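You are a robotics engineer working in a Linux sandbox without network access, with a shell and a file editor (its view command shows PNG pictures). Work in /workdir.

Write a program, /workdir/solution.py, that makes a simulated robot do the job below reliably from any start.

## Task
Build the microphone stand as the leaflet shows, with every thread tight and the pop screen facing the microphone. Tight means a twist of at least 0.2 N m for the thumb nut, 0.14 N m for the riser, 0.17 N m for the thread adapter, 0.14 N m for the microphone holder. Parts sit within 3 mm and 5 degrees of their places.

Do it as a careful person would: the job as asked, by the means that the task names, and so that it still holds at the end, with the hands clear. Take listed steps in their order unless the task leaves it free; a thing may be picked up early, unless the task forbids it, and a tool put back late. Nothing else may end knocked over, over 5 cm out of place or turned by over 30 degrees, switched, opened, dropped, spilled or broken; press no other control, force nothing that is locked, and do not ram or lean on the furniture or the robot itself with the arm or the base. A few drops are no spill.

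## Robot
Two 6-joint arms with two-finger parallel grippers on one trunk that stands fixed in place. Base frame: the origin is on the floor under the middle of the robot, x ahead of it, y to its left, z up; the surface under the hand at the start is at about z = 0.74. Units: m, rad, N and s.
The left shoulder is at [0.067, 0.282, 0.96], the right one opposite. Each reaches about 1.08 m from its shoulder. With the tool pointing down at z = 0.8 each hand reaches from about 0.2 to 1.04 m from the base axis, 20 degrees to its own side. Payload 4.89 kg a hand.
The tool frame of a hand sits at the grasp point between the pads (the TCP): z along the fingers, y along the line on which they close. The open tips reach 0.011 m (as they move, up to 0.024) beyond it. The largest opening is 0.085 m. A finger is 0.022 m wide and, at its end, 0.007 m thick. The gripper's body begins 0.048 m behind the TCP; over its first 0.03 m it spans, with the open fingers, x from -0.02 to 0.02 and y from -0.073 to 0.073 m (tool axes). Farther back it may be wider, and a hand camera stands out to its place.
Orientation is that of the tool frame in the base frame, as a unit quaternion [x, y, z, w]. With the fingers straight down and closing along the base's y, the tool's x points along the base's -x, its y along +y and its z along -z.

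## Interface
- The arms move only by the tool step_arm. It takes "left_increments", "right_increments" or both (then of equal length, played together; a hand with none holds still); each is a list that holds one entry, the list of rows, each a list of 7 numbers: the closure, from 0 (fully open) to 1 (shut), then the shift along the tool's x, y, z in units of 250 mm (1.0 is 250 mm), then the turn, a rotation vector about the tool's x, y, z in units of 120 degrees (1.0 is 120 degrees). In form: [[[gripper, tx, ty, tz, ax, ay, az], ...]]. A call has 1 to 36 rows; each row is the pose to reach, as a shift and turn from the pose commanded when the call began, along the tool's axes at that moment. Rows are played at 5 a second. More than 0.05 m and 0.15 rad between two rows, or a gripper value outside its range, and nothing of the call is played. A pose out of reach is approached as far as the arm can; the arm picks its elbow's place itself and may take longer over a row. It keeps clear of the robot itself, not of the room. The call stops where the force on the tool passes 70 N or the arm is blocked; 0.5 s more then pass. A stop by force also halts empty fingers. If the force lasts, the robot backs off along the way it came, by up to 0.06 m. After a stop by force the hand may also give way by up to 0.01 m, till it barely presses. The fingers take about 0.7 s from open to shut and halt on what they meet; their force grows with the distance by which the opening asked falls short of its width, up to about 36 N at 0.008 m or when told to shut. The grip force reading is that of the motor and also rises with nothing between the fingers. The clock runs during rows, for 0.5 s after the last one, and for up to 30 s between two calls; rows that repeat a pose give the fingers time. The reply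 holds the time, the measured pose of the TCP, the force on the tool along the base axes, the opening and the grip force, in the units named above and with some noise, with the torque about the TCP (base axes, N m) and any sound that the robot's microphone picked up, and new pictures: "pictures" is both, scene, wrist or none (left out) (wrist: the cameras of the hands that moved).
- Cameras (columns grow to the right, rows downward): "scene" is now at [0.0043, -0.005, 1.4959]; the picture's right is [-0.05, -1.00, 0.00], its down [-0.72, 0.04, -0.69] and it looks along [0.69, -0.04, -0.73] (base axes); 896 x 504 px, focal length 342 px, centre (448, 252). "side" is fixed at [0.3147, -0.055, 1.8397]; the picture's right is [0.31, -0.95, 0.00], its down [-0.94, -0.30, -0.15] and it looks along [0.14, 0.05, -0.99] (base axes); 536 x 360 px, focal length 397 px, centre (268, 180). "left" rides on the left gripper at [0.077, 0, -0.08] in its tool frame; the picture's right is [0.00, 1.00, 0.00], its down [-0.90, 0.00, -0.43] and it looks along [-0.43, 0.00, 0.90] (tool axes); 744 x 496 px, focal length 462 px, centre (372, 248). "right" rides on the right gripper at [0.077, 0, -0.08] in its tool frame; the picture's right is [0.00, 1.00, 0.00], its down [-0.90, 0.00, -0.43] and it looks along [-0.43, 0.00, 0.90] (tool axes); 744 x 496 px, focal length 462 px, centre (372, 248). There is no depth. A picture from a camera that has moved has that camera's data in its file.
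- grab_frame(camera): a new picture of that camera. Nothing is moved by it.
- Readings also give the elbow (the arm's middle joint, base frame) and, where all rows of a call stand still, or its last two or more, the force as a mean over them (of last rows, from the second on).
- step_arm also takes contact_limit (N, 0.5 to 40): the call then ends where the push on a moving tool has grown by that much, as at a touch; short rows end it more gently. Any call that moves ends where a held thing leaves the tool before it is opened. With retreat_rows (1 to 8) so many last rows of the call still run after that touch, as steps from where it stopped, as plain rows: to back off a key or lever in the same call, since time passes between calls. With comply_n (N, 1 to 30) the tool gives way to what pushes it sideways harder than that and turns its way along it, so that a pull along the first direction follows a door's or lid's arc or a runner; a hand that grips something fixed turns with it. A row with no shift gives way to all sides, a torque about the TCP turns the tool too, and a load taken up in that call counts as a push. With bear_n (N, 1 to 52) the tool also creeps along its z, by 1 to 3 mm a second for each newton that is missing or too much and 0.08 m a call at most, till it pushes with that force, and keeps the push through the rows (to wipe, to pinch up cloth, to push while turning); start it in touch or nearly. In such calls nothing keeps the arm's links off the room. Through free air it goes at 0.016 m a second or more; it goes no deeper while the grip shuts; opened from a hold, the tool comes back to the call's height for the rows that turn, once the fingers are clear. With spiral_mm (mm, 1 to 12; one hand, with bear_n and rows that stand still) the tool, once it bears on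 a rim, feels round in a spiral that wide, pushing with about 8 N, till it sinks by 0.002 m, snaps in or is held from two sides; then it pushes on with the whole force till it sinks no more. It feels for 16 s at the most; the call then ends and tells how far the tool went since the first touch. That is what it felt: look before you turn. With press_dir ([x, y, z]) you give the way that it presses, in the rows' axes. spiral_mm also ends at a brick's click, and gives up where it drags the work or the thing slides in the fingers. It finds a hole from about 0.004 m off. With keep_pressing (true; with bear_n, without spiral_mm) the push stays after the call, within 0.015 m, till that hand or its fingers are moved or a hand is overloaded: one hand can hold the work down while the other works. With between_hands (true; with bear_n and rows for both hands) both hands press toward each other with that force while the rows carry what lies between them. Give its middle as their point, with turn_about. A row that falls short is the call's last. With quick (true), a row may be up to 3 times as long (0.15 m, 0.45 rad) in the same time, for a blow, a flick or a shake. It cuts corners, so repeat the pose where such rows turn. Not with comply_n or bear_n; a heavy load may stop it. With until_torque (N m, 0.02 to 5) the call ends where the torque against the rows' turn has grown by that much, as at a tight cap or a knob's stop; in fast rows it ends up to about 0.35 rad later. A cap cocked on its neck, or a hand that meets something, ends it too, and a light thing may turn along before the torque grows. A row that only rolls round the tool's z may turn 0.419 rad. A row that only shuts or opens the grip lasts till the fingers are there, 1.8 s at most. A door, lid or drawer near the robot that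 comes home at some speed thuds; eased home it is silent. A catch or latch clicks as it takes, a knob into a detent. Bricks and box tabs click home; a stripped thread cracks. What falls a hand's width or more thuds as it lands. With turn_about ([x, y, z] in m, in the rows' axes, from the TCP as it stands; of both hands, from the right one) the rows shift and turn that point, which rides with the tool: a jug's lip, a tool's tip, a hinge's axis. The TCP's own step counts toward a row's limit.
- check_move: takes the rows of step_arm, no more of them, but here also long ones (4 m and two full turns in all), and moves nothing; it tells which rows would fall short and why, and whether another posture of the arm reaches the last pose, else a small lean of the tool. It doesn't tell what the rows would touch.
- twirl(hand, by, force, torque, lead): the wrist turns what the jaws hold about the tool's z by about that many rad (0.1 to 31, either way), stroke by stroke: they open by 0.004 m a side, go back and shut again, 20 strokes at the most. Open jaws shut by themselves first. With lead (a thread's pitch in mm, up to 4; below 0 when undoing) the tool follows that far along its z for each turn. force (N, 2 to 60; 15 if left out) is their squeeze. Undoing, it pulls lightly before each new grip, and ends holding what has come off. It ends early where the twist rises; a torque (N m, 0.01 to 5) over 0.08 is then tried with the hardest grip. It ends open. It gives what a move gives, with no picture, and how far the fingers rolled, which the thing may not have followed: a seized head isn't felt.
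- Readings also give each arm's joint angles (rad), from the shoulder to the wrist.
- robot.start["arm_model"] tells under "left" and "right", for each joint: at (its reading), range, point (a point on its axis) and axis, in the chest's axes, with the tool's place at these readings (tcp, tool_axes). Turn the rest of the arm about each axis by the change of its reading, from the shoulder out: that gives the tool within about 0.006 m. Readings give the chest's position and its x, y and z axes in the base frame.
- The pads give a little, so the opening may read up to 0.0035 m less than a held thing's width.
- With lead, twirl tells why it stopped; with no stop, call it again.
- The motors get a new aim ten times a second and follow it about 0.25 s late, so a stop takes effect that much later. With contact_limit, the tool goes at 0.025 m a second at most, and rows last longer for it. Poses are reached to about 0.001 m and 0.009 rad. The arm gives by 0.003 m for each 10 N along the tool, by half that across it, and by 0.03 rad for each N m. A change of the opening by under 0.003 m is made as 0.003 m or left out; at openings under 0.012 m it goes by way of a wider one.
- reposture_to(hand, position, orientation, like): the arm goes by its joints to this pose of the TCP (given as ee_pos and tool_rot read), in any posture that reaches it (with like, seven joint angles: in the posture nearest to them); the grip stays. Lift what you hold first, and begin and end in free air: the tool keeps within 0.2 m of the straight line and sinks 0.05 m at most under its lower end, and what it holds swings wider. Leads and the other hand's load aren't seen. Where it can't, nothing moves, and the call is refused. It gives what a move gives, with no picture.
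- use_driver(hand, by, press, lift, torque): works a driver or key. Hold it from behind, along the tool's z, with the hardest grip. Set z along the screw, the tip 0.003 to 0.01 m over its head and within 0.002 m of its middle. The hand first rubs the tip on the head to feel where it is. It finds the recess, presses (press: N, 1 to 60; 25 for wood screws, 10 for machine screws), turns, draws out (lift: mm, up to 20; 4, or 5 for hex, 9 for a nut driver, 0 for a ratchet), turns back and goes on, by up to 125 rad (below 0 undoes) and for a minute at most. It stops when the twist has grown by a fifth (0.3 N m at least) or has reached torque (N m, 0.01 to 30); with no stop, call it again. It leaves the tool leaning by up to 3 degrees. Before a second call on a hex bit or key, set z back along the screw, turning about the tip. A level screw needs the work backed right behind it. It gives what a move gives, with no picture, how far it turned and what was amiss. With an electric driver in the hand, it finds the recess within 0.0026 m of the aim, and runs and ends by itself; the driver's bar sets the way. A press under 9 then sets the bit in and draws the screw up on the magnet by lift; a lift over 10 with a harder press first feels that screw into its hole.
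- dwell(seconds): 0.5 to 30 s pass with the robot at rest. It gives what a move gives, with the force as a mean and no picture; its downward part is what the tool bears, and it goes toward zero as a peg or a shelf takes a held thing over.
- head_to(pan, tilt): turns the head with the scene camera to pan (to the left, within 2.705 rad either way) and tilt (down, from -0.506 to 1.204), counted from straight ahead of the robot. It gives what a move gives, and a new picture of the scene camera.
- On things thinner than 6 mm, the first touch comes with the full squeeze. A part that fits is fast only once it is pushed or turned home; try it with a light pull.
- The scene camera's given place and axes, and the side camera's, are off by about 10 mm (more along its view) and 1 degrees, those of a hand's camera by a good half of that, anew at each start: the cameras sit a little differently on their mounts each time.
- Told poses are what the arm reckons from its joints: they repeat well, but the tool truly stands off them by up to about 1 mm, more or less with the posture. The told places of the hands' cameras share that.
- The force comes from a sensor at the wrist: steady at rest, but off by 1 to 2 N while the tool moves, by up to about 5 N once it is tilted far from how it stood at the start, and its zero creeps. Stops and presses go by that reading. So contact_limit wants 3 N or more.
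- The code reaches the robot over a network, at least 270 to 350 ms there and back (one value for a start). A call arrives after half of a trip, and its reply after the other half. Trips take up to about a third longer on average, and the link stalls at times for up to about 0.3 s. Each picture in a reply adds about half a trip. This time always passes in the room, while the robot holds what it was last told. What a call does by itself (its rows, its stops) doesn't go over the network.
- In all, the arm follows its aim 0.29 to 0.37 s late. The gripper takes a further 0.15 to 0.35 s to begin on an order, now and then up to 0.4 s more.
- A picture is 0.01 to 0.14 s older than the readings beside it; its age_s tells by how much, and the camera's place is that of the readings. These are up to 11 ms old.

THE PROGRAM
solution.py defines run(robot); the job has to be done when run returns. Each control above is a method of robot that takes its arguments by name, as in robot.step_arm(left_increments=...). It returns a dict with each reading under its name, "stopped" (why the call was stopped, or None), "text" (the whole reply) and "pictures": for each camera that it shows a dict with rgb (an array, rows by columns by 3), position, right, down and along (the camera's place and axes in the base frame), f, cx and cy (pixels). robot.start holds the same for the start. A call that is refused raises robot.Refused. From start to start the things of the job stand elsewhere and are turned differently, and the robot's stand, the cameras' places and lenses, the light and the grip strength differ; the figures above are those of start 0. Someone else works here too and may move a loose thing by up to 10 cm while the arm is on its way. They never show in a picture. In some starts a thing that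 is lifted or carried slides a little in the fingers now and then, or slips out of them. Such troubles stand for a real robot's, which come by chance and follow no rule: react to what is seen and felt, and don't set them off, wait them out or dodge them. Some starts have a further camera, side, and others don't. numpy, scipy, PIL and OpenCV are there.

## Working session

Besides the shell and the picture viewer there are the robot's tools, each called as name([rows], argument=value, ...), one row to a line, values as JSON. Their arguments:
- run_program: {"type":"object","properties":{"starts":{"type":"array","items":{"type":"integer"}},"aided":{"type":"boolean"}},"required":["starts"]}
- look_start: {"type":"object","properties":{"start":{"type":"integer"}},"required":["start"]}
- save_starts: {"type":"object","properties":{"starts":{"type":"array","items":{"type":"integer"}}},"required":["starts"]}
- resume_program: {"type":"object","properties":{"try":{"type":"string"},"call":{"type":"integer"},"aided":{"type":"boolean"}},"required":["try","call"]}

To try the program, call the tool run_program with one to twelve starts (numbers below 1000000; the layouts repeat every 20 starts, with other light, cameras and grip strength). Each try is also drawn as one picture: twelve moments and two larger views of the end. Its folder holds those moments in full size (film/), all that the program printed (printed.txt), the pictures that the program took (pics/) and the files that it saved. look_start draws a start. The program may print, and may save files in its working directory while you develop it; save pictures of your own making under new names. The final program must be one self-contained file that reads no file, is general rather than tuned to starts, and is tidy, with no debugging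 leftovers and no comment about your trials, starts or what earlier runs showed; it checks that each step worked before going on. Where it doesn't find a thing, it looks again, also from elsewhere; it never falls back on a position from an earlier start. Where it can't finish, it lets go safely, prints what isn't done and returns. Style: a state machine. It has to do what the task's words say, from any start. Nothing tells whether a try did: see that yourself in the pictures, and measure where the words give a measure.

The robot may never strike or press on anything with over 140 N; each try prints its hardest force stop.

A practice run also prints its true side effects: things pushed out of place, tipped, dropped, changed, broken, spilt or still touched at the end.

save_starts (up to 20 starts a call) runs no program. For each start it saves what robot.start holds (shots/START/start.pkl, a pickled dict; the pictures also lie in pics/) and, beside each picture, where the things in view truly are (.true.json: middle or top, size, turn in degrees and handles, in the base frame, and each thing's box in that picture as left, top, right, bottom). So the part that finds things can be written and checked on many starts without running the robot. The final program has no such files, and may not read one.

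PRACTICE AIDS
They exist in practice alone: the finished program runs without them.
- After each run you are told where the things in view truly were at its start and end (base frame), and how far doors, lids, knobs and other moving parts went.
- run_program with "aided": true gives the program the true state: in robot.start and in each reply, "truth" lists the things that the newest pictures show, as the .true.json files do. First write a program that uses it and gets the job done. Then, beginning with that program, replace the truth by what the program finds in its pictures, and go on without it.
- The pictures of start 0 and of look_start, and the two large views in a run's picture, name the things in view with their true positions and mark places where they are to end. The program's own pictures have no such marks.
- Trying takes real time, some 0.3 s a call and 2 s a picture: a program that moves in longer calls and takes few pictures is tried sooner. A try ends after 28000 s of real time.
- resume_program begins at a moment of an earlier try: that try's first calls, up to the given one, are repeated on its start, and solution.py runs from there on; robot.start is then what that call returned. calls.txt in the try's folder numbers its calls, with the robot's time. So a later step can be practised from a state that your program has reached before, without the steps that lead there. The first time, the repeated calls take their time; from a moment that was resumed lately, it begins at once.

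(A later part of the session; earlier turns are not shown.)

```bash
cd /workdir && cat dev_log.py; cat dev_res.py; cat dev_mom.py; cat dev_rec.py; grep -n -A14 "PICK r 19" runs/020_start60/log.txt | cut -c1-200 | head -60
```

```text
LOG=None; ROBOT=None
def say(*a): print(*[round(float(x),2) if isinstance(x,(float,np.floating)) else x for x in a],file=LOG,flush=True)
np.set_printoptions(precision=1,suppress=True,linewidth=170,legacy='1.25')
def extra(r): return ' | '.join(l for l in r['text'].split('\n') if not l.startswith(('t:','left_','right_','chest','head','left joints','right joints','hardest','stops so')))
NAMES={'bush':'rubber bush','washer':'load washer','nut':'thumb nut','collar':'blue collar','microphone':'grey microphone','windscreen':'blue windscreen','pop screen':'pop screen'}
def true_in_hand(view,load):
    ts=ROBOT.last.get('truth') or []
    if isinstance(ts,dict): ts=ts.get('things',[])
    ts=[t for t in ts if t.get('name')==NAMES.get(load.kind) and 'centre' in t]
    ds=[view.tool.to_local(np.array(t['centre']))-load.middle for t in ts]
    ds=[d for d in ds if norm(d)<.02]
    return f'TRUE {min(ds,key=norm)*1e3}' if ds else ''
def true_of(name,near):
    ts=[t for t in ROBOT.last.get('truth') or [] if t.get('name')==name]
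    return ts and f"TRUE {(np.array(ts[0]['centre'])-near)*1e3} tilt {ts[0]['tilt']}"
def _wrap(owner,name,after,before=None):
    old=getattr(owner,name) if owner else globals()[name]
    def new(*a,**k):
        b=before(*a,**k) if before else None
        r=old(*a,**k); after(r,b,*a,**k); return r
    setattr(owner,name,new) if owner else globals().__setitem__(name,new)
def _d(t): return f'{t.kind[:3]}:{"S"*bool(t.standing)}{t.pose.tilt/DEG:.0f}@{t.middle[0]:.3f},{t.middle[1]:.3f}/{t.match*100:.0f}'
def _state(name):
    old=getattr(Job,name)
    def new(self):
        if name!='choose': say(f'#{ROBOT.n} t{ROBOT.t:.0f} {name.upper()} {self.arm.name[0]}',(f'{self.scene.done}:{self.step.kind}' if self.scene and self.scene.done<len(STEPS) else ''),f'try {self.tries}' if self.tries>1 else '')
        if name=='pick':
            g=self.grip; say('   plan',_d(g.thing),f'cost {g.cost:.1f} lean {lean_of(g.tool)/DEG:.0f} roll {self.arm.linkage.roll(g.tool):.1f} open {g.opening*1e3:.0f} tip {g.hold.to_local(UP*tip_reach(g.part.width*MM))[2]*1e3:.1f}', f'-> {g.place.p[0]:.2f},{g.place.p[1]:.2f} tilt {g.place.tilt/DEG:.0f}' if g.place else '')
        if name=='drag': g=self.grip; say('   plan',_d(g.thing),'on base',self.scene.base.pose.to_local(g.thing.middle)*1e3,'shift',g.shift*1e3,f'lean {lean_of(g.tool)/DEG:.0f}')
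        try: return old(self)
        except Trouble as e: say(f'!! #{ROBOT.n} TROUBLE in {name}:',e); raise
    setattr(Job,name,new)
for _s in State:
    if _s is not State.END: _state(_s.name.lower())
def _a(r,b,self,views,others=(),search=False):
    t=self.base if r else Thing('base',b)
    say('   base',r,'search'*search,(self.base.pose.p-b.p)*1e3,wrap(heading(self.base.pose.R[:,0])-heading(b.R[:,0]))/DEG,'m',self.base.match if r else agreement(views,t,self.stand[1:]+list(others))[0])
_wrap(Scene,'sight_base',_a,lambda self,*a,**k:self.base.pose)
def _a(r,b,self,view,t):
    say('   loose',r,(t.middle-b.to_world(t.shape.middle))*1e3,angle_between(t.pose.z,b.z)/DEG,'m',agreement([view],t,self.things)[0],'of',t.match,'tone',tone_share(view,t,self.things))
_wrap(Scene,'sight_loose',_a,lambda self,view,t:t.pose)
def _a(r,b,self,views,step):
    s=self.seated(step).pose; t=r or Thing(step.kind,s)
    if step.kind=='pop screen': say('   lean',turn_vector(s.R.T@t.pose.R)/DEG,true_of('pop screen',self.seated(step).middle))
    say('   seated',r and (r.pose.p-s.p)*1e3,'m',agreement(views,t,self.things)[0],'tone',tone_share(views[-1],t,self.things),'col',self.column.p[:2]*1e3)
_wrap(Scene,'sight_seated',_a)
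_wrap(Scene,'take_in',lambda r,b,self,views,c:say('   survey',f'{c[0]:.2f},{c[1]:.2f}',len(views),'new',' '.join(_d(t) for t in self.loose if t not in b),'| gone',' '.join(_d(t) for t in b if t not in self.loose),'| missing',dict(self.missing)),lambda self,*a:list(self.loose))
_wrap(None,'sight_load',lambda r,b,view,load:say('   load',(r.pose.p-load.pose.p)*1e3,'tilt',turn_vector(r.pose.R@load.pose.R.T)/DEG,'m',r.match,'SAME'*(r is load),'at',r.pose.p*1e3,true_in_hand(view,r)))
_wrap(None,'calibrate',lambda r,b,views,near:say('   calibrate',r and (r.pose.p*1e3,round(heading(r.pose.R[:,0])/DEG,1),round(r.match,2)),views[0].camera.offset.p*1e3))
_wrap(Arm,'feel',lambda r,b,self,*w,**k:say('   feel',r,(self.pose.p-w[-1].p)*1e3,np.array(self.reading('force')),f'gap {self.gap*1e3:.0f}') if r or self.load else None)
_wrap(Arm,'grip',lambda r,b,self,o:say('   grip',o*1e3,self.gap*1e3,self.reading('grip_force'),(self.pose.p-self.aim.p)*1e3,np.array(self.reading('force'))) if self.gap>o+.002 or self.load else None)
_wrap(Arm,'screw',lambda r,b,self,*a:say('   screw',(self.pose.p-b.p)*1e3,np.array(self.reading('force')),self.reading('moment'),extra(self.reply)),lambda self,*a:self.pose)
_wrap(Arm,'is_held_down',lambda r,b,self:say('   held',r,(ROBOT.prev[self.name+'_ee_pos'][2]-b)*1e3,ROBOT.prev.get(self.name+'_mean force')),lambda self:self.reading('ee_pos')[2])
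_wrap(Arm,'twirl',lambda r,b,self:say('   twirl',r,(self.pose.p-b.p)*1e3,f'gap {self.gap*1e3:.0f}',extra(self.reply)),lambda self,*a:self.pose)
_wrap(Arm,'seek',lambda r,b,self,rad:say('   seek',rad*1e3,(self.pose.p-b.p)*1e3,np.array(self.reading('force')),extra(self.reply)),lambda self,*a:self.pose)
_wrap(Scene,'sight_block',lambda r,b,self,*a:say('   block',(self.in_block(0).p-b.p)*1e3),lambda self,*a:self.in_block(0))
def _c(self,*a,**k): ROBOT.prev=self.reply
def _a(r,b,self,*a,**k):
    e=extra(self.reply)
    if e and a[0]=='step_arm' and 'as much as was asked' not in e: say('   note',f'#{ROBOT.n}',e[:300])
_wrap(Arm,'call',_a,_c)
def run(robot):
    global LOG,ROBOT,JOB
    if LOG is None: LOG=open('log.txt','w'); robot=Rec(robot)
    ROBOT=robot; JOB=Job(robot)
    try: JOB.run()
    except Exception: say(_tb.format_exc()); raise
    say('END',f't{ROBOT.t:.0f}',JOB.scene and JOB.scene.done)
_wrap(Arm,'touch_down',lambda r,b,self:say('   down',(self.pose.p-b.p)*1e3,np.array(self.reading('force'))),lambda self:self.pose)
_wrap(Arm,'rub',lambda r,b,self,p,f:say('   rub',(self.pose.p-b.p)*1e3,np.array(self.reading('force')),extra(self.reply)) if not self.load else None,lambda self,*a:self.pose)
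_wrap(Arm,'twist_down',lambda r,b,self,s:say('   twist',(self.pose.p-s.p)*1e3,np.array(self.reading('force')),extra(self.reply)))

def restore(robot,old,n):
    """the job as it stood at a choose moment of an earlier try"""
    global LOG,ROBOT,JOB
    LOG=open('log.txt','w'); first=_pk.load(open(f'/workdir/runs/{old}/calls.pkl','rb'))[2]
    for k in ('arm_model','chest position'):
        if k not in robot.start: robot.start[k]=first[k]
    ROBOT=robot=Rec(robot); JOB=job=Job(robot)
    f=open(f'/workdir/runs/{old}/moments.pkl','rb'); es=[]
    while True:
        try: es.append(_pk.load(f))
        except EOFError: break
    T=lambda d: Thing(d['kind'],Pose(*d['pose']),d['match'],d['standing'])
    e=[e for e in es if e['what']=='choose' and e['n']==n][-1]; s=e['scene']
    job.scene=Scene(Bench(*s['bench']),T(s['base']),{k:T(t) for k,t in s['fixtures'].items()},[T(t) for t in s['loose']],s['done'],[],Pose(*s['column']))
    for arm in job.arms:
        v=[v for x in es for v in x.get('views',[]) if v['hand']==arm.name][-1]; c=arm.camera
        c.offset,c.zoom,c.wood,c.calibrated,c.mount=Pose(*v['offset']),v['zoom'],v['wood'],True,Pose(*v['mount'])
        if arm.name==e['hand']: job.arm=arm
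    return job
def go_on(job,state=State.CHOOSE,until=lambda job,state:False):
    while state is not State.END and not until(job,state):
        try: state=getattr(job,state.name.lower())()
        except Trouble as trouble:
            job.tries+=1; state=State.RECOVER if job.tries<MOST_TRIES else State.FINISH
    return state

# moments: what the program knew at each state and sighting
_MOM=None
def _P(p): return None if p is None else (p.p.copy(),p.R.copy())
def _T(t): return None if t is None else dict(kind=t.kind,pose=_P(t.pose),match=t.match,standing=t.standing)
def _S(s): return s and dict(bench=(s.bench.height,s.bench.low,s.bench.high),base=_T(s.base),fixtures={k:_T(t) for k,t in s.fixtures.items()},loose=[_T(t) for t in s.loose],done=s.done,column=_P(s.column),failed=[_P(p) for p in s.failed])
def _V(v): return dict(n=v.n,hand=v.hand,gap=v.gap,offset=_P(v.camera.offset),mount=_P(v.camera.mount) if hasattr(v.camera,"mount") else None,zoom=v.camera.zoom,wood=v.camera.wood)
def _put(**e):
    global _MOM
    if _MOM is None: _MOM=open('moments.pkl','wb')
    _pk.dump(dict(n=ROBOT.n,scene=_S(JOB.scene),**e),_MOM); _MOM.flush()
_oi=View.__init__
def _init(self,picture,camera,gap): _oi(self,picture,camera,gap); self.n=ROBOT.n; self.hand=JOB.arm.name
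View.__init__=_init
def _hook(owner,name,rec):
    old=getattr(owner,name) if owner else globals()[name]
    def new(*a,**k): _put(what=name,**rec(*a,**k)); return old(*a,**k)
    setattr(owner,name,new) if owner else globals().__setitem__(name,new)
_hook(Scene,'take_in',lambda s,views,c:dict(views=[_V(v) for v in views],centre=c))
_hook(Scene,'sight_seated',lambda s,views,step:dict(views=[_V(v) for v in views]))
_hook(Scene,'sight_loose',lambda s,view,t:dict(views=[_V(view)],thing=_T(t)))
_hook(None,'sight_load',lambda view,load,*a:dict(views=[_V(view)],thing=_T(load)))
def _J(j):
    a,g=j.arm,j.grip
    return dict(hand=a.name,aim=_P(a.aim),gap=a.gap,load=_T(a.load),width=a.part and a.part.width,grip=isinstance(g,Grip) and dict(thing=_T(g.thing),hold=_P(g.hold),opening=g.opening,place=_P(g.place),width=g.part.width))
for _s in ('choose','pick','set_down','mount'): _hook(Job,_s,_J)


import pickle as _pk, time as _time, traceback as _tb
def _pack(r):
    r=dict(r)
    if r.get('pictures'): r['pictures']={h:{**p,'rgb':cv2.imencode('.png',p['rgb'],[cv2.IMWRITE_PNG_COMPRESSION,1])[1]} for h,p in r['pictures'].items()}
    return r
class Rec:
    """records every call and reply"""
    def __init__(s,robot):
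        s._r=robot; s.start=robot.start; s.Refused=robot.Refused; s.n=0; s.f=open('calls.pkl','wb'); _pk.dump(('start',{},_pack(robot.start)),s.f); s.tf=open('times.txt','w'); s.t=robot.start['t']; s.w=_time.time()
    def __getattr__(s,name):
        if name.startswith('__'): raise AttributeError(name)
        def f(**k):
            t0=_time.time()
            try: r=getattr(s._r,name)(**k)
            except s.Refused as e: _pk.dump((name,k,{'refused':str(e)}),s.f); s.f.flush(); raise
            t1=_time.time(); s.n+=1; s.last=r; _pk.dump((name,k,_pack(r)),s.f); s.f.flush()
            print(s.n,name,'sim %.1f'%(r['t']-s.t),'real %.1f'%(t1-t0),'think %.1f'%(t0-s.w),'pics',len(r.get('pictures') or {}),_time.strftime('%H:%M:%S'),file=s.tf,flush=True); s.t=r['t']; s.w=t1
            return r
        return f
391:#424 t2278 PICK r 19:pop screen 
392-   plan pop:0@0.697,-0.249/75 cost 0.3 lean 0 roll 0.1 open 20 tip 210.0 
393-   loose True [-0.2  0.3  0. ] 0.69 m 0.45 of 0.75 tone 0.76
394-   feel True [ 0.  -0.2 18.4] [-0.3  1.6  1.4] gap 21
395-!! #429 TROUBLE in pick: the fingers met something on their way to the pop screen
396-#429 t2292 RECOVER r 19:pop screen try 2
397-#430 t2296 SEARCH r 19:pop screen try 2
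398-   base True  [0.5 0.6 1.7] -0.05 m 0.83
399-   survey 0.70,-0.25 3 new pop:1@0.694,-0.249/75 | gone pop:0@0.697,-0.249/75 | missing {}
400:#435 t2315 PICK r 19:pop screen try 3
401-   plan pop:1@0.694,-0.249/75 cost 0.4 lean 1 roll -1.5 open 20 tip 210.0 
402-   loose True [ 0.3  0.1 -0.2] 0.12 m 0.83 of 0.75 tone 0.84
403-   grip -1.5 5.9 35.8 [0.3 0.2 0.2] [-0.7  1.1  0.2]
404-   feel False [-0.2  0.1  0.4] [-0.1  1.  -0.8] gap 6
405-#441 t2338 MOUNT r 19:pop screen try 3
406-   base True  [-0.9 -0.7 -1.5] -0.07 m 0.88
407-   load [ 0.3 -0.2 -0. ] tilt [0.  0.  0.4] m 0.62  at [ -0.2  -0.2 234.6] 
408-   feel False [ 0.6  0.4 -0.1] [-0.5  1.2 -0.2] gap 6
409-   feel False [0.2 0.4 0.4] [-0.2  1.1 -0.2] gap 6
410-#445 t2352 VERIFY r 19:pop screen try 3
411-   base True  [-0.3  0.2 -0.1] 0.03 m 0.88
412-   lean [ 0.  -0.1  0.6] []
413-   seated [ 0.4 -0.4 -0. ] m 0.66 tone 0.91 col [-0.2  0.2]
414-#446 t2355 FINISH r  
```

```bash
cd /workdir && cat lib.py ed.py; cat t25.py | head -60; grep -n "def \|^class " src/a_geometry.py src/b_tool.py | cut -c1-110 | head -80; sed -n 1,60p src/b_tool.py
```

```text
import glob,pickle,sys,json,time
from sheet import sheet,gam
exec(compile(''.join(open(f).read() for f in sorted(glob.glob('/workdir/src/*.py'))),'build.py','exec'))
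open('/workdir/build.py','w').write(''.join(open(f).read() for f in sorted(glob.glob('/workdir/src/*.py'))))
np.set_printoptions(precision=2,suppress=True,linewidth=170)
def overlay(view,things,around=None,half=80,zoom=4,others=None,col=(0,255,0)):
    c=view.project(things[0].middle if around is None else around)
    M=np.array([[zoom,0,(half-c[0])*zoom],[0,zoom,(half-c[1])*zoom]],float)
    im=cv2.warpAffine(gam(view.rgb),M,(int(2*half*zoom),int(2*half*zoom)),flags=cv2.INTER_CUBIC)
    for t in things:
        l=outline(view,t,things if others is None else others)
        for p in (l.pixels-c+half)*zoom: cv2.circle(im,(int(round(p[0])),int(round(p[1]))),1,col,-1)
    return np.ascontiguousarray(im[::-1,::-1])
import rd
_C={}
def calls(run):
    if run not in _C: _C[run]=rd.calls(run,pics=False)
    return _C[run]
def mkT(d): return Thing(d['kind'],Pose(*d['pose']),d['match'],d['standing'])
def moments(run,what=None):
    f=open(f'/workdir/runs/{run}/moments.pkl','rb')
    while True:
        try: x=pickle.load(f)
        except EOFError: return
        for e in x if isinstance(x,list) else [x]:
            if what is None or e['what']==what: yield e
def scene_of(e):
    s=e['scene']; sc=Scene(Bench(*s['bench']),mkT(s['base']),{k:mkT(t) for k,t in s['fixtures'].items()},[mkT(t) for t in s['loose']],s['done'])
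    if 'column' in s: sc.column=Pose(*s['column']); sc.failed=[Pose(*p) for p in s['failed']]
    return sc
def arms_of(run):
    import os
    f=f'/workdir/runs/{run}/calls.pkl'
    class R: start=pickle.load(open(f,'rb'))[2] if os.path.exists(f) else pickle.load(open(f"/workdir/shots/{int(run.split('start')[1])%20}/start.pkl",'rb'))
    arms=[Arm(R,n) for n in ('left','right')]
    for a,o in zip(arms,arms[::-1]): a.keep_out=o.linkage.hull(o.park)
    return arms
def moment(run,what,n): return [e for e in moments(run,what) if e['n']==n][0]
def views_of(run,e):
    out=[]
    for v in e['views']:
        c=Camera(); c.offset=Pose(*v['offset']); c.zoom=v['zoom']; c.wood=v['wood']; c.calibrated=True; c.mount=Pose(*v['mount']) if v.get('mount') else CAMERA_IN_TOOL
        out.append(View(rd.unpack(calls(run)[v['n']][2])['pictures'][v['hand']],c,v['gap']))
    return out
def sub(f,*pairs):
    s=open('/workdir/src/'+f).read()
    for a,b in pairs:
        assert s.count(a)==1,(f,s.count(a),a)
        s=s.replace(a,b)
    open('/workdir/src/'+f,'w').write(s)
def between(f,a,b,new):
    s=open('/workdir/src/'+f).read()
    assert s.count(a)==1,(f,s.count(a),a)
    i=s.index(a); j=s.index(b,i+1) if b else len(s)
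    open('/workdir/src/'+f,'w').write(s[:i]+new+s[j:])
"""Monte Carlo of planning: python3 t25.py seed n kinds..."""
from lib import *
import lib,copy,os
seed,N=int(sys.argv[1]),int(sys.argv[2]); kinds=[k.replace('_',' ') for k in sys.argv[3:]]; rng=np.random.default_rng(seed)
RUNS=['017_start%d'%s for s in (23,31,35,36,37,38,42,44,46,49)]+['016_start%d'%s for s in (21,25,27,29,32,33)]
CH={r:list(moments(r,'choose')) for r in RUNS}; ARMS={r:arms_of(r) for r in RUNS}
def place(sc,kind,centre,half,tight,mode):
    sp=np.concatenate([t.skin for t in sc.things]); sp=sp[sp[:,2]>sc.floor(sp)+1.5*MM]; tree=KDTree(sp)
    while True:
        tilt={'lie':90,'stand':0,'flip':180}[mode]*DEG
        R=turn(UP*rng.uniform(0,7))@turn(EX*tilt); t=Thing(kind,Pose(np.zeros(3),R),.8,mode!='lie')
        t.pose=t.pose.shifted(np.r_[centre[:2]+rng.uniform(-1,1,2)*half,0]-t.middle*[1,1,0])
        f=sc.floor(t.skin)
        if kind!='pop screen' and np.ptp(f)>MM: continue
        if kind=='pop screen' and np.ptp(f)>.01: continue
        t.pose=t.pose.shifted(UP*(f-t.skin[:,2]).max())
        d=tree.query(t.skin)[0].min()
        if 2*MM<d<tight and sc.bench.holds(t.skin,.01).all(): t.turn_up(); return t
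def chain(sc,arms,step):
    out=[]
    for n in range(6):
        plan=plan_step(sc,arms,step)
        if plan is None: return out+['NOPLAN']
        arm,g=plan; th=g.thing; sp=Space(sc,arm,[th])
        if isinstance(g,Drag): out.append(f'DRAG {arm.name[0]} {g.shift[:2]*1e3} l{lean_of(g.tool)/DEG:.0f} c{g.cost:.1f}'); th.pose=th.pose.shifted(g.shift); sc.failed.append(g.tool); continue
        d=f'{arm.name[0]}:{th.kind[:3]}{g.part.width:.0f} c{g.cost:.1f} l{lean_of(g.tool)/DEG:.0f}'
        try:
            Space(sc,arm).route(arm.park,g.tool.shifted(-g.tool.z*g.standoff),g.opening)
            load_=Thing(th.kind,g.hold)
            goal=plan_mount(sp,step,g.part,g.hold)[1].shifted(UP*(step.entry+8)*MM+UP*slide_room(load_,g.part.width*MM)) if g.place is None else g.place.shifted(UP*.03)
            sp.route(g.tool.shifted(UP*.03),goal@g.hold.inverse(),g.part.width*MM,load_)
        except Trouble: d+=' NOROUTE'
        if g.place is None: return out+[d]
        out.append(d+f'>{g.place.tilt/DEG:.0f}'); sc.loose.remove(th)
        t=Thing(th.kind,g.place,.8)
        if PARTS[t.kind].flat: t.pose=Pose(np.r_[t.middle[:2],0]); 
        t.pose=t.pose.shifted(UP*(sc.floor(t.skin)-t.skin[:,2]).max()); t.standing=t.kind!='pop screen' and abs(t.pose.z[2])>.99; t.turn_up(); sc.loose.append(t)
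    return out+['LOOP']
def case(i):
    global rng
    rng=np.random.default_rng([seed,i]); kind=kinds[i%len(kinds)]; run=RUNS[rng.integers(len(RUNS))]
    es=[e for e in CH[run] if e['scene']['done']<len(STEPS) and STEPS[e['scene']['done']].kind==kind and any(t['kind']==kind for t in e['scene']['loose'])]
    e=es[-1]; sc=scene_of(e); sc.failed=[]; sc.loose=[t for t in sc.loose if t.kind!=kind]
    tray=sc.fixtures[TRAYS[kind not in('bush','plate','washer','nut')]]
    mode='lie' if kind=='pop screen' else 'stand' if kind in('washer','collar','plate') else rng.choice(['lie','lie','lie','stand','flip'] if kind!='microphone' else ['lie','stand'])
    where=rng.choice(['tray','tray','base','block'] if tray.kind=='collar tray' else ['tray','tray','base'])
    c,h={'tray':(tray.pose.p,.15),'base':(sc.base.pose.p,.12),'block':(sc.in_block(0).p,.05)}[where]
    if kind=='pop screen': where='any'; c,h=(tray.pose.p+sc.base.pose.p)/2,.2
    t=place(sc,kind,c,h,1 if kind=='pop screen' else .02,mode); sc.loose.append(t)
    return run,kind,mode,where,t,sc
if __name__=='__main__':
  for i in (range(N) if not os.environ.get("IDS") else map(int,os.environ["IDS"].split())):
    run,kind,mode,where,t,sc=case(i); t0=time.time(); rb=norm((t.middle-sc.base.pose.p)[:2])
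    print(seed,i,run[-2:],kind,mode,where,t.middle[:2],f'r{rb*1e3:.0f}',' | '.join(chain(sc,ARMS[run],STEPS[sc.done])),f'{time.time()-t0:.0f}s',flush=True)
src/a_geometry.py:28:def norm(v):
src/a_geometry.py:32:def unit(v):
src/a_geometry.py:36:def wrap(angle, period=2 * np.pi):
src/a_geometry.py:40:def angle_between(a, b):
src/a_geometry.py:44:def heading(v):
src/a_geometry.py:48:def level(azimuth):
src/a_geometry.py:52:def turn(vector):
src/a_geometry.py:57:def turn_vector(matrix):
src/a_geometry.py:61:def swing(a, b):
src/a_geometry.py:69:class Pose:
src/a_geometry.py:72:    def __init__(self, p=(0, 0, 0), R=np.eye(3)):
src/a_geometry.py:75:    def __matmul__(self, other):
src/a_geometry.py:79:    def z(self):
src/a_geometry.py:83:    def tilt(self):
src/a_geometry.py:86:    def inverse(self):
src/a_geometry.py:89:    def to_world(self, points):
src/a_geometry.py:92:    def to_local(self, points):
src/a_geometry.py:95:    def shifted(self, offset):
src/a_geometry.py:98:    def turned(self, rotation, about):
src/a_geometry.py:102:def angle_from(a, b):
src/a_geometry.py:107:def circle(radius, centre=(0, 0), start=0.0, stop=2 * np.pi, count=24):
src/a_geometry.py:112:def square(side, centre=(0, 0)):
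src/a_geometry.py:120:def fill(image, pixels, convex=False):
src/a_geometry.py:125:class Stencil:
src/a_geometry.py:130:    def __init__(self, outline, holes=()):
src/a_geometry.py:138:    def inside(self, a, b):
src/a_geometry.py:144:def outward_normals(loop):
src/a_geometry.py:150:class Lathe:
src/a_geometry.py:153:    def __init__(self, profile, frame=Pose()):
src/a_geometry.py:159:    def paint(self, image, project):
src/a_geometry.py:164:    def inside(self, points):
src/a_geometry.py:167:    def creases(self, spacing):
src/a_geometry.py:177:    def sides(self, spacing):
src/a_geometry.py:186:    def skin(self, spacing):
src/a_geometry.py:195:class Prism:
src/a_geometry.py:198:    def __init__(self, outline, bottom, top, holes=(), frame=Pose()):
src/a_geometry.py:203:    def paint(self, image, project):
src/a_geometry.py:207:    def inside(self, points):
src/a_geometry.py:211:    def creases(self, spacing):
src/a_geometry.py:227:    def sides(self, spacing):
src/a_geometry.py:230:    def skin(self, spacing):
src/a_geometry.py:237:class Shape:
src/a_geometry.py:240:    def __init__(self, *solids, spacing=1.5 * MM):
src/a_geometry.py:256:    def inside(self, points):
src/a_geometry.py:259:    def hides(self, points, eye):
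src/a_geometry.py:273:    def edges(self, eye):
src/b_tool.py:11:def tip_reach(gap):
src/b_tool.py:16:def gripper_boxes(gap):
src/b_tool.py:32:def box_corners(boxes):
src/b_tool.py:36:def box_distances(boxes, points):
src/b_tool.py:44:def segment_distance(a, b, points):
src/b_tool.py:49:def pads_shape():


# ------------------------------------------------------------------------------------------------
# The gripper's outline
# ------------------------------------------------------------------------------------------------

FULL_OPENING = 85.2 * MM
CAMERA_IN_TOOL = Pose([0.077, 0, -0.08], turn(-EY * 25.46 * DEG) @ turn(UP * 90 * DEG))


def tip_reach(gap):
    """How far the finger tips reach beyond the TCP at this opening."""
    return np.sqrt((57.5 * MM) ** 2 - (gap / 2 - 5.7 * MM) ** 2) - 33 * MM


def gripper_boxes(gap):
    """Low and high corners, in the tool frame, of boxes that enclose the hand; the pads come first."""
    half, tip = gap / 2 / MM, tip_reach(gap) / MM
    finger = [((-6.5, half, tip - 10), (6.5, half + 7.5, tip)),
              ((-11, half, tip - 38), (11, half + 7.5, tip - 1.5)),
              ((-9, half + 5, tip - 40), (9, half + 17, tip - 11)),
              ((-21, half, tip - 62), (21, half + 34, tip - 36))]
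    boxes = []
    for low, high in finger:
        boxes += [(low, high), ((low[0], -high[1], low[2]), (high[0], -low[1], high[2]))]
    span = 66 + half / 4
    boxes += [((-12, -half - 47, -60), (12, half + 47, -38)), ((-24, -span, -100), (24, span, -46)),
              ((-58, -43, -150), (45, 43, -78)), ((40, -26, -128), (108, 26, -66))]
    return np.array(boxes) * MM


def box_corners(boxes):
    return np.stack([boxes[:, picks, (0, 1, 2)] for picks in product((0, 1), repeat=3)], 1)


def box_distances(boxes, points):
    """For each box, the signed distance to the nearest of the points."""
    along = np.ascontiguousarray(points.T)
    excess = np.maximum(boxes[:, 0, :, None] - along, along - boxes[:, 1, :, None])
    outside = np.sqrt((np.maximum(excess, 0) ** 2).sum(1))
    return (outside + np.minimum(excess.max(1), 0)).min(1, initial=np.inf)


def segment_distance(a, b, points):
    share = np.clip((points - a) @ (b - a) / ((b - a) @ (b - a)), 0, 1)
    return norm(points - a - share[:, None] * (b - a)).min(initial=np.inf)


def pads_shape():
    """The ends of the open fingers, in the tool frame."""
    tip, half = tip_reach(FULL_OPENING) / MM, FULL_OPENING / 2 / MM
    face = np.concatenate([[(11, tip - 13)], circle(4.85, (6.15, tip - 4.85), 0, np.pi / 2, 5),
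                           circle(4.85, (-6.15, tip - 4.85), np.pi / 2, np.pi, 5), [(-11, tip - 13)]])
    shape = Shape(*[Prism(face, *sorted(side * np.array([half + 0.1, half + 6.6])), frame=Pose(R=ON_EDGE))
                    for side in (-1, 1)], spacing=MM)
    shape.creases = shape.creases[shape.creases[:, 0, 2] > (tip - 11) * MM]
    return shape


SHAPES["pads"] = pads_shape()
```

```bash
cd /workdir && for s in 60 61 63 64 65 66 67 68 69 70 71; do echo == $s; grep -A7 "DROP" runs/020_start$s/log.txt | grep "DROP\|survey" | cut -c1-150; grep -c "DRAG" runs/020_start$s/log.txt; grep -c PRESS runs/020_start$s/log.txt; done
```

```text
== 60
   DROP bush [32.4  6.3 79.5]
   survey 0.60,-0.03 3 new bus:S0@0.614,-0.015/79 ris:S0@0.518,-0.210/74 hol:S0@0.576,-0.221/76 pop:0@0.699,-0.251/78 | gone ris:S0@0.517,-0.207/74 ho
   DROP washer [30.8 36.2 77.1]
   survey 0.60,-0.01 3 new was:S0@0.599,-0.006/82 | gone was:S0@0.600,-0.005/90 | missing {}
   DROP nut [ 16.  -47.2  81.2]
   survey 0.57,-0.08 3 new nut:91@0.595,-0.090/79 ris:S0@0.518,-0.209/75 col:S0@0.518,-0.279/76 hol:S0@0.576,-0.221/73 | gone ris:S0@0.516,-0.207/73 c
1
0
== 61
   DROP bush [-41.6  14.4  80.6]
   survey 0.75,-0.04 3 new bus:S0@0.752,-0.036/84 | gone bus:S0@0.753,-0.035/90 | missing {}
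   DROP washer [-37.   14.7  77. ]
   survey 0.75,-0.04 3 new  | gone  | missing {}
   DROP collar [ 16.7 -46.1 119.1]
   survey 0.68,0.00 3 new col:S0@0.675,-0.001/84 | gone col:S0@0.678,0.004/90 | missing {}
2
0
== 63
   DROP bush [-35.    6.4  79.7]
   survey 0.58,0.02 3 new bus:S0@0.553,0.015/86 ris:90@0.457,-0.137/72 col:S0@0.469,-0.180/74 hol:S0@0.458,-0.086/75 pop:1@0.650,-0.150/71 | gone ris:
   DROP nut [-30.9  17.7  80.9]
   survey 0.57,0.03 3 new nut:S0@0.566,0.030/74 | gone nut:S0@0.568,0.028/90 | missing {}
   DROP collar [-30.3  21.5 118.4]
   survey 0.56,0.03 3 new hol:S0@0.460,-0.086/78 pop:1@0.652,-0.152/91 | gone hol:S0@0.458,-0.086/76 pop:1@0.650,-0.150/71 | missing {}
2
0
== 64
   DROP bush [-30.5  14.   79. ]
   survey 0.64,-0.06 3 new ris:S0@0.629,-0.217/75 hol:S0@0.688,-0.240/76 | gone ris:S0@0.631,-0.217/77 hol:S0@0.690,-0.240/75 | missing {}
   DROP washer [ -6.  -47.1  77. ]
   survey 0.69,-0.02 3 new was:S0@0.680,-0.015/82 | gone was:S0@0.692,-0.017/90 | missing {}
0
0
== 65
   DROP bush [33.3 19.8 80.5]
   survey 0.61,0.01 3 new  | gone  | missing {}
   DROP washer [46.2 16.1 77. ]
   survey 0.62,0.00 3 new was:S0@0.620,0.004/73 | gone was:S0@0.621,0.004/90 | missing {}
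   DROP riser [-25.5  20.6  86.9]
   survey 0.55,0.02 3 new ada:90@0.646,-0.231/100 | gone ada:S0@0.611,-0.303/84 | missing {}
0
0
== 66
   DROP bush [  4.5 -33.   80. ]
   survey 0.62,-0.03 3 new ris:91@0.623,-0.256/75 | gone ris:90@0.623,-0.256/76 | missing {}
   DROP washer [  3.5 -40.4  77. ]
   survey 0.62,-0.03 3 new was:S0@0.620,-0.022/78 nut:10@0.599,0.142/82 | gone nut:S0@0.600,0.143/74 was:S0@0.616,-0.030/90 | missing {}
2
0
== 67
   DROP bush [-10.6 -39.9  80.2]
   survey 0.55,-0.08 3 new bus:S0@0.549,-0.083/86 ris:90@0.428,-0.209/82 col:S0@0.411,-0.295/76 | gone ris:89@0.427,-0.209/64 col:S0@0.409,-0.294/81 b
   DROP washer [-33.7  26.4  77. ]
   survey 0.55,-0.01 3 new  | gone  | missing {}
   DROP collar [ -5.1 -38.1 118.9]
   survey 0.55,-0.08 3 new col:S0@0.556,-0.082/67 | gone col:S0@0.554,-0.084/90 | missing {}
1
0
== 68
   DROP bush [-42.4  12.2  80.6]
   survey 0.49,-0.03 3 new ris:91@0.608,-0.196/84 col:S0@0.477,-0.234/82 ada:S0@0.611,-0.251/84 hol:S0@0.464,-0.182/84 | gone ris:90@0.607,-0.194/74 c
   DROP washer [-44.9  20.9  77. ]
   survey 0.48,-0.04 3 new  | gone  | missing {}
   DROP nut [-10.6 -40.1  80.8]
   survey 0.54,-0.00 3 new nut:84@0.534,0.001/84 pop:1@0.657,-0.196/93 | gone pop:0@0.654,-0.194/75 nut:S0@0.541,-0.001/90 | missing {}
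1
0
== 69
   DROP bush [40.7 24.6 79.8]
   survey 0.75,0.00 3 new bus:S0@0.751,0.003/84 | gone bus:S0@0.752,0.004/90 | missing {}
   DROP nut [-38.   14.3  80.7]
   survey 0.68,-0.03 3 new nut:S0@0.681,-0.030/72 | gone nut:S0@0.680,-0.029/90 | missing {}
   DROP collar [  1.2 -39.9 118.9]
   survey 0.73,-0.07 3 new col:37@0.734,-0.067/85 | gone col:S0@0.733,-0.069/90 | missing {}
0
0
== 70
   DROP bush [-35.3  13.6  80.1]
   survey 0.57,-0.07 3 new bus:S0@0.569,-0.073/81 ris:91@0.640,-0.241/70 | gone ris:90@0.639,-0.241/74 bus:S0@0.570,-0.072/90 | missing {}
   DROP washer [-44.4   9.   77. ]
   survey 0.58,-0.08 3 new  | gone  | missing {}
   DROP adapter [-23.9  21.3 128.5]
   survey 0.56,-0.07 3 new ada:S0@0.554,-0.141/78 | gone ada:S0@0.557,-0.068/90 | missing {}
1
0
== 71
   DROP bush [  0.9 -45.7  80.4]
   survey 0.69,-0.06 3 new bus:59@0.695,-0.044/80 col:S0@0.581,-0.277/71 hol:S0@0.631,-0.234/79 pop:0@0.762,-0.252/77 | gone col:S0@0.576,-0.276/78 ho
   DROP washer [29.1 20.7 77. ]
   survey 0.72,0.01 3 new was:S0@0.726,0.005/74 | gone was:S0@0.725,0.005/90 | missing {}
   DROP riser [30.6 18.3 86.9]
   survey 0.73,0.00 3 new  | gone ris:S0@0.728,0.003/90 | missing {'riser': 1}
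2
0
```

```bash
cd /workdir && for s in 60 61 63 66 67 68 70 71; do echo == $s; grep -A9 "DRAG" runs/020_start$s/log.txt | grep "plan.*shift\|rub\|survey\|TROUB" | sed 's/ | gone.*//' | cut -c1-170; done
```

```text
== 60
   plan was:S0@0.599,-0.006/82 on base [30.1 35.6 21.9] shift [30.9 -8.3  0. ] lean 0
   rub [30.4 -7.6  0.1] [-1.3  1.2  4. ] 
   survey 0.63,-0.01 3 new was:S0@0.627,-0.012/68 ris:S0@0.516,-0.207/73 hol:S0@0.574,-0.219/76
== 61
   plan was:S0@0.748,-0.037/90 on base [-37.1  14.4  22.9] shift [ 27.7 -16.    0. ] lean 20
   rub [ 27.9 -15.8  -0.1] [-2.3 -0.3  5. ] 
   survey 0.78,-0.05 3 new 
   plan col:S0@0.675,-0.001/84 on base [ 21.7 -42.3  22.5] shift [-17.  17.   0.] lean 40
   rub [-17.2  17.8  -3.1] [-0.5  1.   1.9] 
   survey 0.66,0.02 3 new col:S0@0.659,0.015/78
!! #331 TROUBLE in choose: there is no clear way to grip a collar
== 63
   plan nut:S0@0.566,0.030/74 on base [-29.6  19.7  27.7] shift [-18.  -31.2   0. ] lean 0
   rub [-17.5 -31.8   1.1] [-0.9  0.6  5. ] 
   survey 0.55,-0.00 3 new nut:S0@0.557,0.011/80
   plan col:S0@0.564,0.030/90 on base [-30.9  23.   22.9] shift [-16.  -27.7   0. ] lean 20
   rub [-15.4 -27.6  -0.4] [1.1 4.1 8. ] 
   survey 0.55,0.00 3 new col:S0@0.546,0.001/81 hol:S0@0.458,-0.086/76 pop:0@0.650,-0.150/79
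== 66
   plan bus:S0@0.623,-0.032/90 on base [  3.7 -33.1  25.4] shift [-31.1 -31.1   0. ] lean 0
   rub [-30.7 -30.5 -11.7] [2.  2.7 4.6] 
   survey 0.59,-0.06 3 new bus:S0@0.621,-0.034/79 nut:S0@0.600,0.143/74
   plan bus:S0@0.621,-0.034/79 on base [  7.4 -34.9  26.5] shift [-28.3 -28.3   0. ] lean 0
   rub [-28.2 -29.   -0.3] [ 2.1 -2.5  4.4] 
   survey 0.59,-0.06 3 new bus:S0@0.602,-0.051/80
== 67
   plan was:S0@0.548,-0.014/90 on base [-33.4  26.3  22.2] shift [-19.8  19.8   0. ] lean 0
   rub [-18.9  19.2  -0.2] [ 1.4 -1.   5.3] 
   survey 0.53,0.01 3 new was:S0@0.528,0.005/76 ris:90@0.428,-0.209/68
== 68
   plan nut:84@0.534,0.001/84 on base [ -8.8 -32.7  33.3] shift [ 28.3 -28.3   0. ] lean 0
   rub [ 29.4 -28.8 -10.7] [-0.3 -0.3  3.8] 
   survey 0.56,-0.03 3 new nut:25@0.548,-0.012/89 pop:0@0.656,-0.195/87
== 70
   plan was:S0@0.579,-0.077/90 on base [-44.6   9.1  23.8] shift [-16.  -27.7   0. ] lean 0
   rub [-15.7 -27.6   0. ] [1.3 0.7 3.6] 
   survey 0.56,-0.11 3 new 
== 71
   plan bus:59@0.695,-0.044/80 on base [  2.4 -32.1  32.1] shift [ 31.1 -31.1   0. ] lean 0
   rub [ 31.  -31.4 -22.3] [-1.  -0.3  3. ] 
   survey 0.73,-0.08 3 new bus:33@0.707,-0.057/87 col:S0@0.576,-0.277/75 hol:S0@0.627,-0.234/87 pop:0@0.758,-0.252/85
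   plan was:S0@0.726,0.005/74 on base [28.1 19.9 21.1] shift [34.8  9.3  0. ] lean 0
   rub [34.8  8.8 -0.3] [-2.6 -1.   6.8] 
   survey 0.76,0.01 3 new 
```

```bash
cd /workdir && cat t30.py; cat src/d_parts.py
```

```text
from lib import *
run=sys.argv[1]; lo,hi=int(sys.argv[2]),int(sys.argv[3])
ims=[]
for e in moments(run):
    if lo<=e['n']<=hi and e['what'] in('sight_seated','sight_loose','sight_load'):
        sc=scene_of(e); v=views_of(run,e)[-1]
        st=STEPS[sc.done]; t=sc.seated(st)
        if e['what']=='sight_load': t=mkT(e['thing']); t.pose=v.tool@t.pose
        if e['what']=='sight_loose': t=mkT(e['thing'])
        im=overlay(v,[t],half=int(sys.argv[4]) if len(sys.argv)>4 else 80,zoom=2.5 if len(sys.argv)<=4 else 200/int(sys.argv[4]),others=sc.stand)
        cv2.putText(im,f"{e['n']} {e['what']}",(4,14),0,.5,(255,255,0),1); ims.append(im)
while len(ims)%4: ims.append(ims[0]*0)
from PIL import Image
Image.fromarray(np.concatenate([np.concatenate(ims[i:i+4],1) for i in range(0,len(ims),4)])).save('v.png')


# ------------------------------------------------------------------------------------------------
# Finding the loose parts
# ------------------------------------------------------------------------------------------------

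TONES = ("red", "blue", "brass", "grey")
TRAYS = ("washer tray", "collar tray")
SUPPORTS = np.array([0, TRAY_HEIGHT, POST_HEIGHT, BASE_HEIGHT])
SLEEVE_HEIGHT = 77 * MM
SURVEY_RANGE = 0.25


def attitudes(kind):
    """Orientations spread over the ways in which a part may stand, lean or lie."""
    if kind == "plate":
        return [turn(UP * yaw) @ turn(EX * flip) for yaw in np.arange(0, 120, 8) * DEG for flip in (0, np.pi)]
    found = []
    for tilt in np.arange(0, 91 if PARTS[kind].reversible else 181, 30) * DEG:
        count = min(1 + int(np.sin(tilt) * 2 * np.pi * SHAPES[kind].reach / (7 * MM)), 30)
        found += [turn(level(2 * np.pi * k / count) * tilt) for k in range(count)]
    return found


class Evidence:
    """What a view says for and against a part of each tone, pixel by pixel, at half its size."""

    SCALE = 0.5

    def __init__(self, view, bench, known):
        self.view = view
        self.size = rows, columns = tuple(int(length * self.SCALE) for length in view.blind.shape)
        pixels = np.stack(np.meshgrid(np.arange(columns), np.arange(rows)), -1) / self.SCALE
        shown = view.shows(pixels, 1) & bench.holds(view.on_level(pixels, bench.height), 8 * MM)
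        tones = {name: cv2.pyrDown(view.tones[name].astype(np.float32))[:rows, :columns] for name in TONES + ("floor",)}
        self.gains = {name: (tones[name] - 1.5 * tones["floor"]) * shown for name in TONES}
        self.open = {name: shown.copy() for name in TONES}
        for thing in known:
            if thing.kind == "base":
                self.explain(thing, ("grey",), spared=self.shine_on(thing))
                self.explain(Thing("fittings", thing.pose), ("grey", "brass"))
            elif thing.kind == "leaflet":
                self.explain(thing, TONES, 3)
            elif thing.kind in PARTS:
                self.explain(thing, (PARTS[thing.kind].tone,))

    def cover(self, thing):
        return thing.silhouette(self.view, self.size, scale=self.SCALE)

    def shine_on(self, base):
        """The pixels of the dark base that are far brighter than most of it, as those of a metal part are."""
        within = cv2.erode(self.cover(base), np.ones((5, 5), np.uint8)) > 0
        light = cv2.pyrDown(self.view.rgb[..., 1])[:self.size[0], :self.size[1]]
        return within & (light > 1.7 * np.median(light[within])) if within.any() else within

    def explain(self, thing, tones, margin=1, spared=False):
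        """Takes away what a thing of these tones accounts for or hides."""
        covered = cv2.dilate(self.cover(thing), np.ones((2 * margin + 1,) * 2, np.uint8)) > spared
        for name in TONES:
            self.open[name] &= ~covered if name in tones else ~covered | (self.gains[name] > 0.6)
            self.gains[name] *= self.open[name]

    def votes(self, tone, points):
        pixels = self.view.project(points)
        shown = self.view.shows(pixels, 1) & View.read(self.open[tone], pixels * self.SCALE)
        return View.read(self.view.tones[tone], pixels) * shown, shown

    def gain(self, thing, offsets):
        """The area that the thing would explain, less what speaks against it, at each of the offsets."""
        view, middle = self.view, thing.middle
        depth = view.pose.to_local(middle)[2]
        centre = view.project(middle) * self.SCALE
        if depth < 2 * thing.shape.reach or (np.abs(centre - view.centre * self.SCALE) > view.centre * 0.7).any():
            return np.zeros(len(offsets))
        pixel = depth / (view.focal * self.SCALE)
        shifts = view.project(middle + offsets) * self.SCALE - centre
        half, margin = int(1.35 * thing.shape.reach / pixel) + 2, int(np.abs(shifts).max()) + 1
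        centre = np.round(centre)
        template = thing.silhouette(view, (2 * half + 1,) * 2, centre - half, self.SCALE).astype(np.float32)
        window = cv2.warpAffine(self.gains[PARTS[thing.kind].tone], np.c_[np.eye(2), half + margin - centre],
                                (2 * (half + margin) + 1,) * 2, flags=cv2.INTER_NEAREST)
        return View.read(cv2.matchTemplate(window, template, cv2.TM_CCORR), shifts + margin) * pixel ** 2

    def fill(self, thing):
        """How many of the thing's open pixels may be a part's, and how many there are."""
        tone = PARTS[thing.kind].tone
        covered = (self.cover(thing) > 0) & self.open[tone]
        return np.array([(self.gains[tone][covered] > -0.25).sum(), covered.sum()])


def slide(evidence, thing, offsets):
    """The thing at the offset where it explains most, and how much that is."""
    gains = sum(each.gain(thing, offsets) for each in evidence)
    return Thing(thing.kind, thing.pose.shifted(offsets[gains.argmax()])), gains.max()


def cube(half, step, heights):
    return (grid(np.zeros(3), half, half, step)[:, :, None] + np.outer(heights, UP)).reshape(-1, 3)


def settle(views, guess, known, bench):
    """Fits of a guess to the edges: standing on a support, lying level, and with its tilt free."""
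    def fitted(pose, spans, shift, tilt):
        thing = fit_pose(views, Thing(guess.kind, pose), known, spans, (0.004, 0.004, shift, tilt, tilt, 0.2))
        thing.match = agreement(views, thing, known)[0]
        return thing

    kept = fitted(guess.pose, (6, 4, 3, 3, 2), 0.004, LEVEL[0])
    free = fitted(kept.pose, (7, 5, 4, 3, 3, 2, 2), 0.004, 0.3)
    fits = [kept] if abs(guess.pose.z[2]) < 0.01 else []
    for support in bench.height + SUPPORTS if abs(guess.pose.z[2]) > 0.99 else ():
        rise = support - kept.skin[:, 2].min()
        if abs(rise) < 7 * MM:
            thing = fitted(kept.pose.shifted(UP * rise), (4, 3, 2, 2), 0.3 * MM, LEVEL[0])
            thing.pose, thing.standing = thing.pose.shifted(UP * (support - thing.skin[:, 2].min())), True
            fits.append(fit_pose(views, thing, known, (3, 2), (0.003, 0.003, 1e-5, *LEVEL, 0.1)))
    return fits + [free]


def stands_like(thing, other):
    """Whether a freely tilted fit can't be told from a standing one."""
    return (other.standing and not thing.standing and thing.kind == other.kind
            and norm(thing.middle - other.middle) < 3 * MM
            and angle_between(thing.pose.z, other.pose.z) * thing.shape.reach < 2.2 * MM)


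def merit(thing, known, bench):
    """How believable a fit is: parts mostly stand flat, seldom upside down, and neither float nor sink in."""
    def meets(lift, solids):
        points = thing.skin + UP * lift
        inside = [solid.inside((other.pose @ solid.frame).to_local(points))
                  for other in known for solid in other.shape.solids[:solids]
                  if norm(other.middle - thing.middle) < other.shape.reach + thing.shape.reach]
        return np.any([points[:, 2] < bench.height, *inside], 0).sum()

    sunk = sum(meets(depth * MM, 1) > 2 for depth in (2.5, 3.5, 5, 7))
    floating = sum(weight * (meets(-depth * MM, None) == 0) for depth, weight in ((3, 0.06), (6, 0.1), (9, 0.1)))
    flipped = thing.pose.tilt > 130 * DEG and not PARTS[thing.kind].reversible
    return thing.match + 0.05 * thing.standing - 0.07 * flipped - 0.1 * sunk - floating


def guess_at(evidence, kinds, spot):
    """For each kind and way of lying, the pose that explains most around a spot, and how much that is."""
    guesses = {}
    for kind in kinds:
        shape = SHAPES[kind]
        offsets = cube(9 * MM + 0.6 * shape.reach, 1.5 * MM + shape.reach / 50, np.arange(0, 31, 3) * MM)
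        for rotation in attitudes(kind):
            origin = np.r_[(spot - rotation @ shape.middle)[:2], spot[2] - (shape.skin @ rotation[2]).min()]
            guess = slide(evidence, Thing(kind, Pose(origin, rotation)), offsets)
            x, y, z = rotation[:, 2]
            group = kind, round(z, 2), abs(z) < 0.01 and (x > 0, y > 0)
            guesses[group] = max(guess, guesses.get(group, guess), key=lambda each: each[1])
    return list(guesses.values())


def identify(evidence, kinds, spot, known, bench):
    """The part that best explains a spot of colour, or None."""
    guesses = guess_at(evidence, kinds, spot)
    most = max(gain for _, gain in guesses)
    fits = []
    for guess, gain in sorted(guesses, key=lambda each: each[0].pose.tilt):
        if gain > 0.65 * most > 0:
            for thing in settle([each.view for each in evidence], guess, known, bench):
                filled, area = sum(each.fill(thing) for each in evidence)
                if filled > 0.7 * area and area > 60 and thing.match > 0.4:
                    fits.append((thing, merit(thing, known, bench), slide(evidence, thing, np.zeros((1, 3)))[1]))
        if any(thing.standing and score > 0.83 and gain > 0.8 * most for thing, score, gain in fits):
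            break
    fits = [fit for fit in fits if not any(stands_like(fit[0], other) for other, _, _ in fits)]
    most = max([most] + [gain for _, _, gain in fits])
    return max(fits, key=lambda fit: fit[1] + 0.4 * fit[2] / most)[0] if fits else None


def floor_around(centre, bench, known):
    """A grid of places on the bench and the base, and which of them the leaflet leaves free."""
    floor = grid(np.r_[centre[:2], bench.height], SURVEY_RANGE, SURVEY_RANGE, 3 * MM)
    free = bench.holds(floor)
    for thing in known:
        x, y, _ = np.moveaxis(thing.pose.to_local(floor), -1, 0)
        if thing.kind == "base":
            floor[..., 2] += BASE_HEIGHT * (np.hypot(x, y) < 70 * MM)
        elif thing.kind == "leaflet":
            free &= (x < 0) | (np.abs(y) > 0.225)
    return floor, free


def tone_strength(evidence, tone, points):
    """How well the views agree that the points have this tone and belong to nothing known."""
    votes, shown = np.sum([each.votes(tone, points) for each in evidence], 0)
    return votes / np.maximum(shown, min(len(evidence), 2))


def find_parts(views, kinds, bench, known, centre):
    """The small parts of these kinds around the centre that the views show besides the known things."""
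    evidence = [Evidence(view, bench, known) for view in views]
    floor, free = floor_around(centre, bench, known)
    points = floor[:, :, None] + np.outer(np.arange(3, 40, 5) * MM, UP)
    found = []
    for tone in TONES:
        candidates = [kind for kind in kinds if PARTS[kind].tone == tone and kind != "pop screen"]
        untried = free.copy()
        for _ in range(16 * bool(candidates)):
            strength = cv2.GaussianBlur(tone_strength(evidence, tone, points), (0, 0), 2).max(-1) * untried
            if strength.max() < 0.4:
                break
            spot = floor[np.unravel_index(strength.argmax(), strength.shape)]
            thing = identify(evidence, candidates, spot, known + found, bench)
            untried &= norm(floor - spot) > 12 * MM
            if thing:
                thing.turn_up()
                found.append(thing)
                for each in evidence:
                    each.explain(thing, (tone,))
    return found


def stem_scores(views, sleeve, directions):
    """For each direction, how well the views show the pop screen's thin stem and its disc along it."""
    heights = np.r_[6:160:6, 176:225:11] * MM
    points = sleeve + directions[:, None] * (heights - SLEEVE_HEIGHT)[:, None]
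    total, count = 0.0, 0
    for view in views:
        aside = unit(np.cross(points - view.pose.p, directions[:, None])) * 12 * MM
        pixels = [view.project(points + aside * side) for side in (0, -1, 1)]
        on, left, right = [view.read(view.tones["any"], each) for each in pixels]
        shown = view.shows(pixels[0])
        total += (np.where(heights < 0.165, on - (left + right) / 2, on) * shown).sum(1)
        count += shown.sum(1)
    return total / np.maximum(count, 0.5 * len(views) * len(heights))


def find_pop_screen(views, bench, known, centre):
    """The pop screen, however it lies or leans around the centre, or None. It is traced from its sleeve."""
    evidence = [Evidence(view, bench, known) for view in views]
    floor, free = floor_around(centre, bench, known)
    points = floor[:, :, None] + np.outer(np.arange(6, 90, 4) * MM, UP)
    strength = tone_strength(evidence, "grey", points) ** 2
    strength = (cv2.GaussianBlur(strength, (0, 0), 1.7) - cv2.GaussianBlur(strength, (0, 0), 6)) * free[..., None]
    directions = np.array([level(yaw) * np.sin(tilt) + UP * np.cos(tilt) for tilt in np.arange(0, 112, 2) * DEG
                           for yaw in np.linspace(0, 2 * np.pi, 1 + int(180 * np.sin(tilt)), endpoint=False)])
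    stems = []
    while len(stems) < 16 and strength.max() > 0.15:
        sleeve = points[np.unravel_index(strength.argmax(), strength.shape)]
        strength *= norm(points - sleeve) > 8 * MM
        scores = stem_scores(views, sleeve, directions)
        stems.append((scores.max(), sleeve, directions[scores.argmax()]))
    fits = []
    for _, sleeve, direction in sorted(stems, key=lambda stem: -stem[0])[:3]:
        poses = [Pose(sleeve - direction * (SLEEVE_HEIGHT + along * MM), swing(UP, direction)) for along in (-7, 7)]
        if direction[2] > 0.6:
            poses.append(Pose([*sleeve[:2], bench.height + TRAY_HEIGHT]))
        for pose, roll in product(poses, np.arange(0, 180, 22.5) * DEG):
            thing = Thing("pop screen", pose @ Pose(R=turn(UP * roll)))
            fit_pose(views, thing, known, (10, 8, 6, 4, 3, 2), (0.01,) * 3 + (0.3,) * 3)
            thing.match = agreement(views, thing, known)[0]
            fits.append(thing)
    return max((thing for thing in fits if thing.match > 0.45), key=lambda thing: thing.match, default=None)
```

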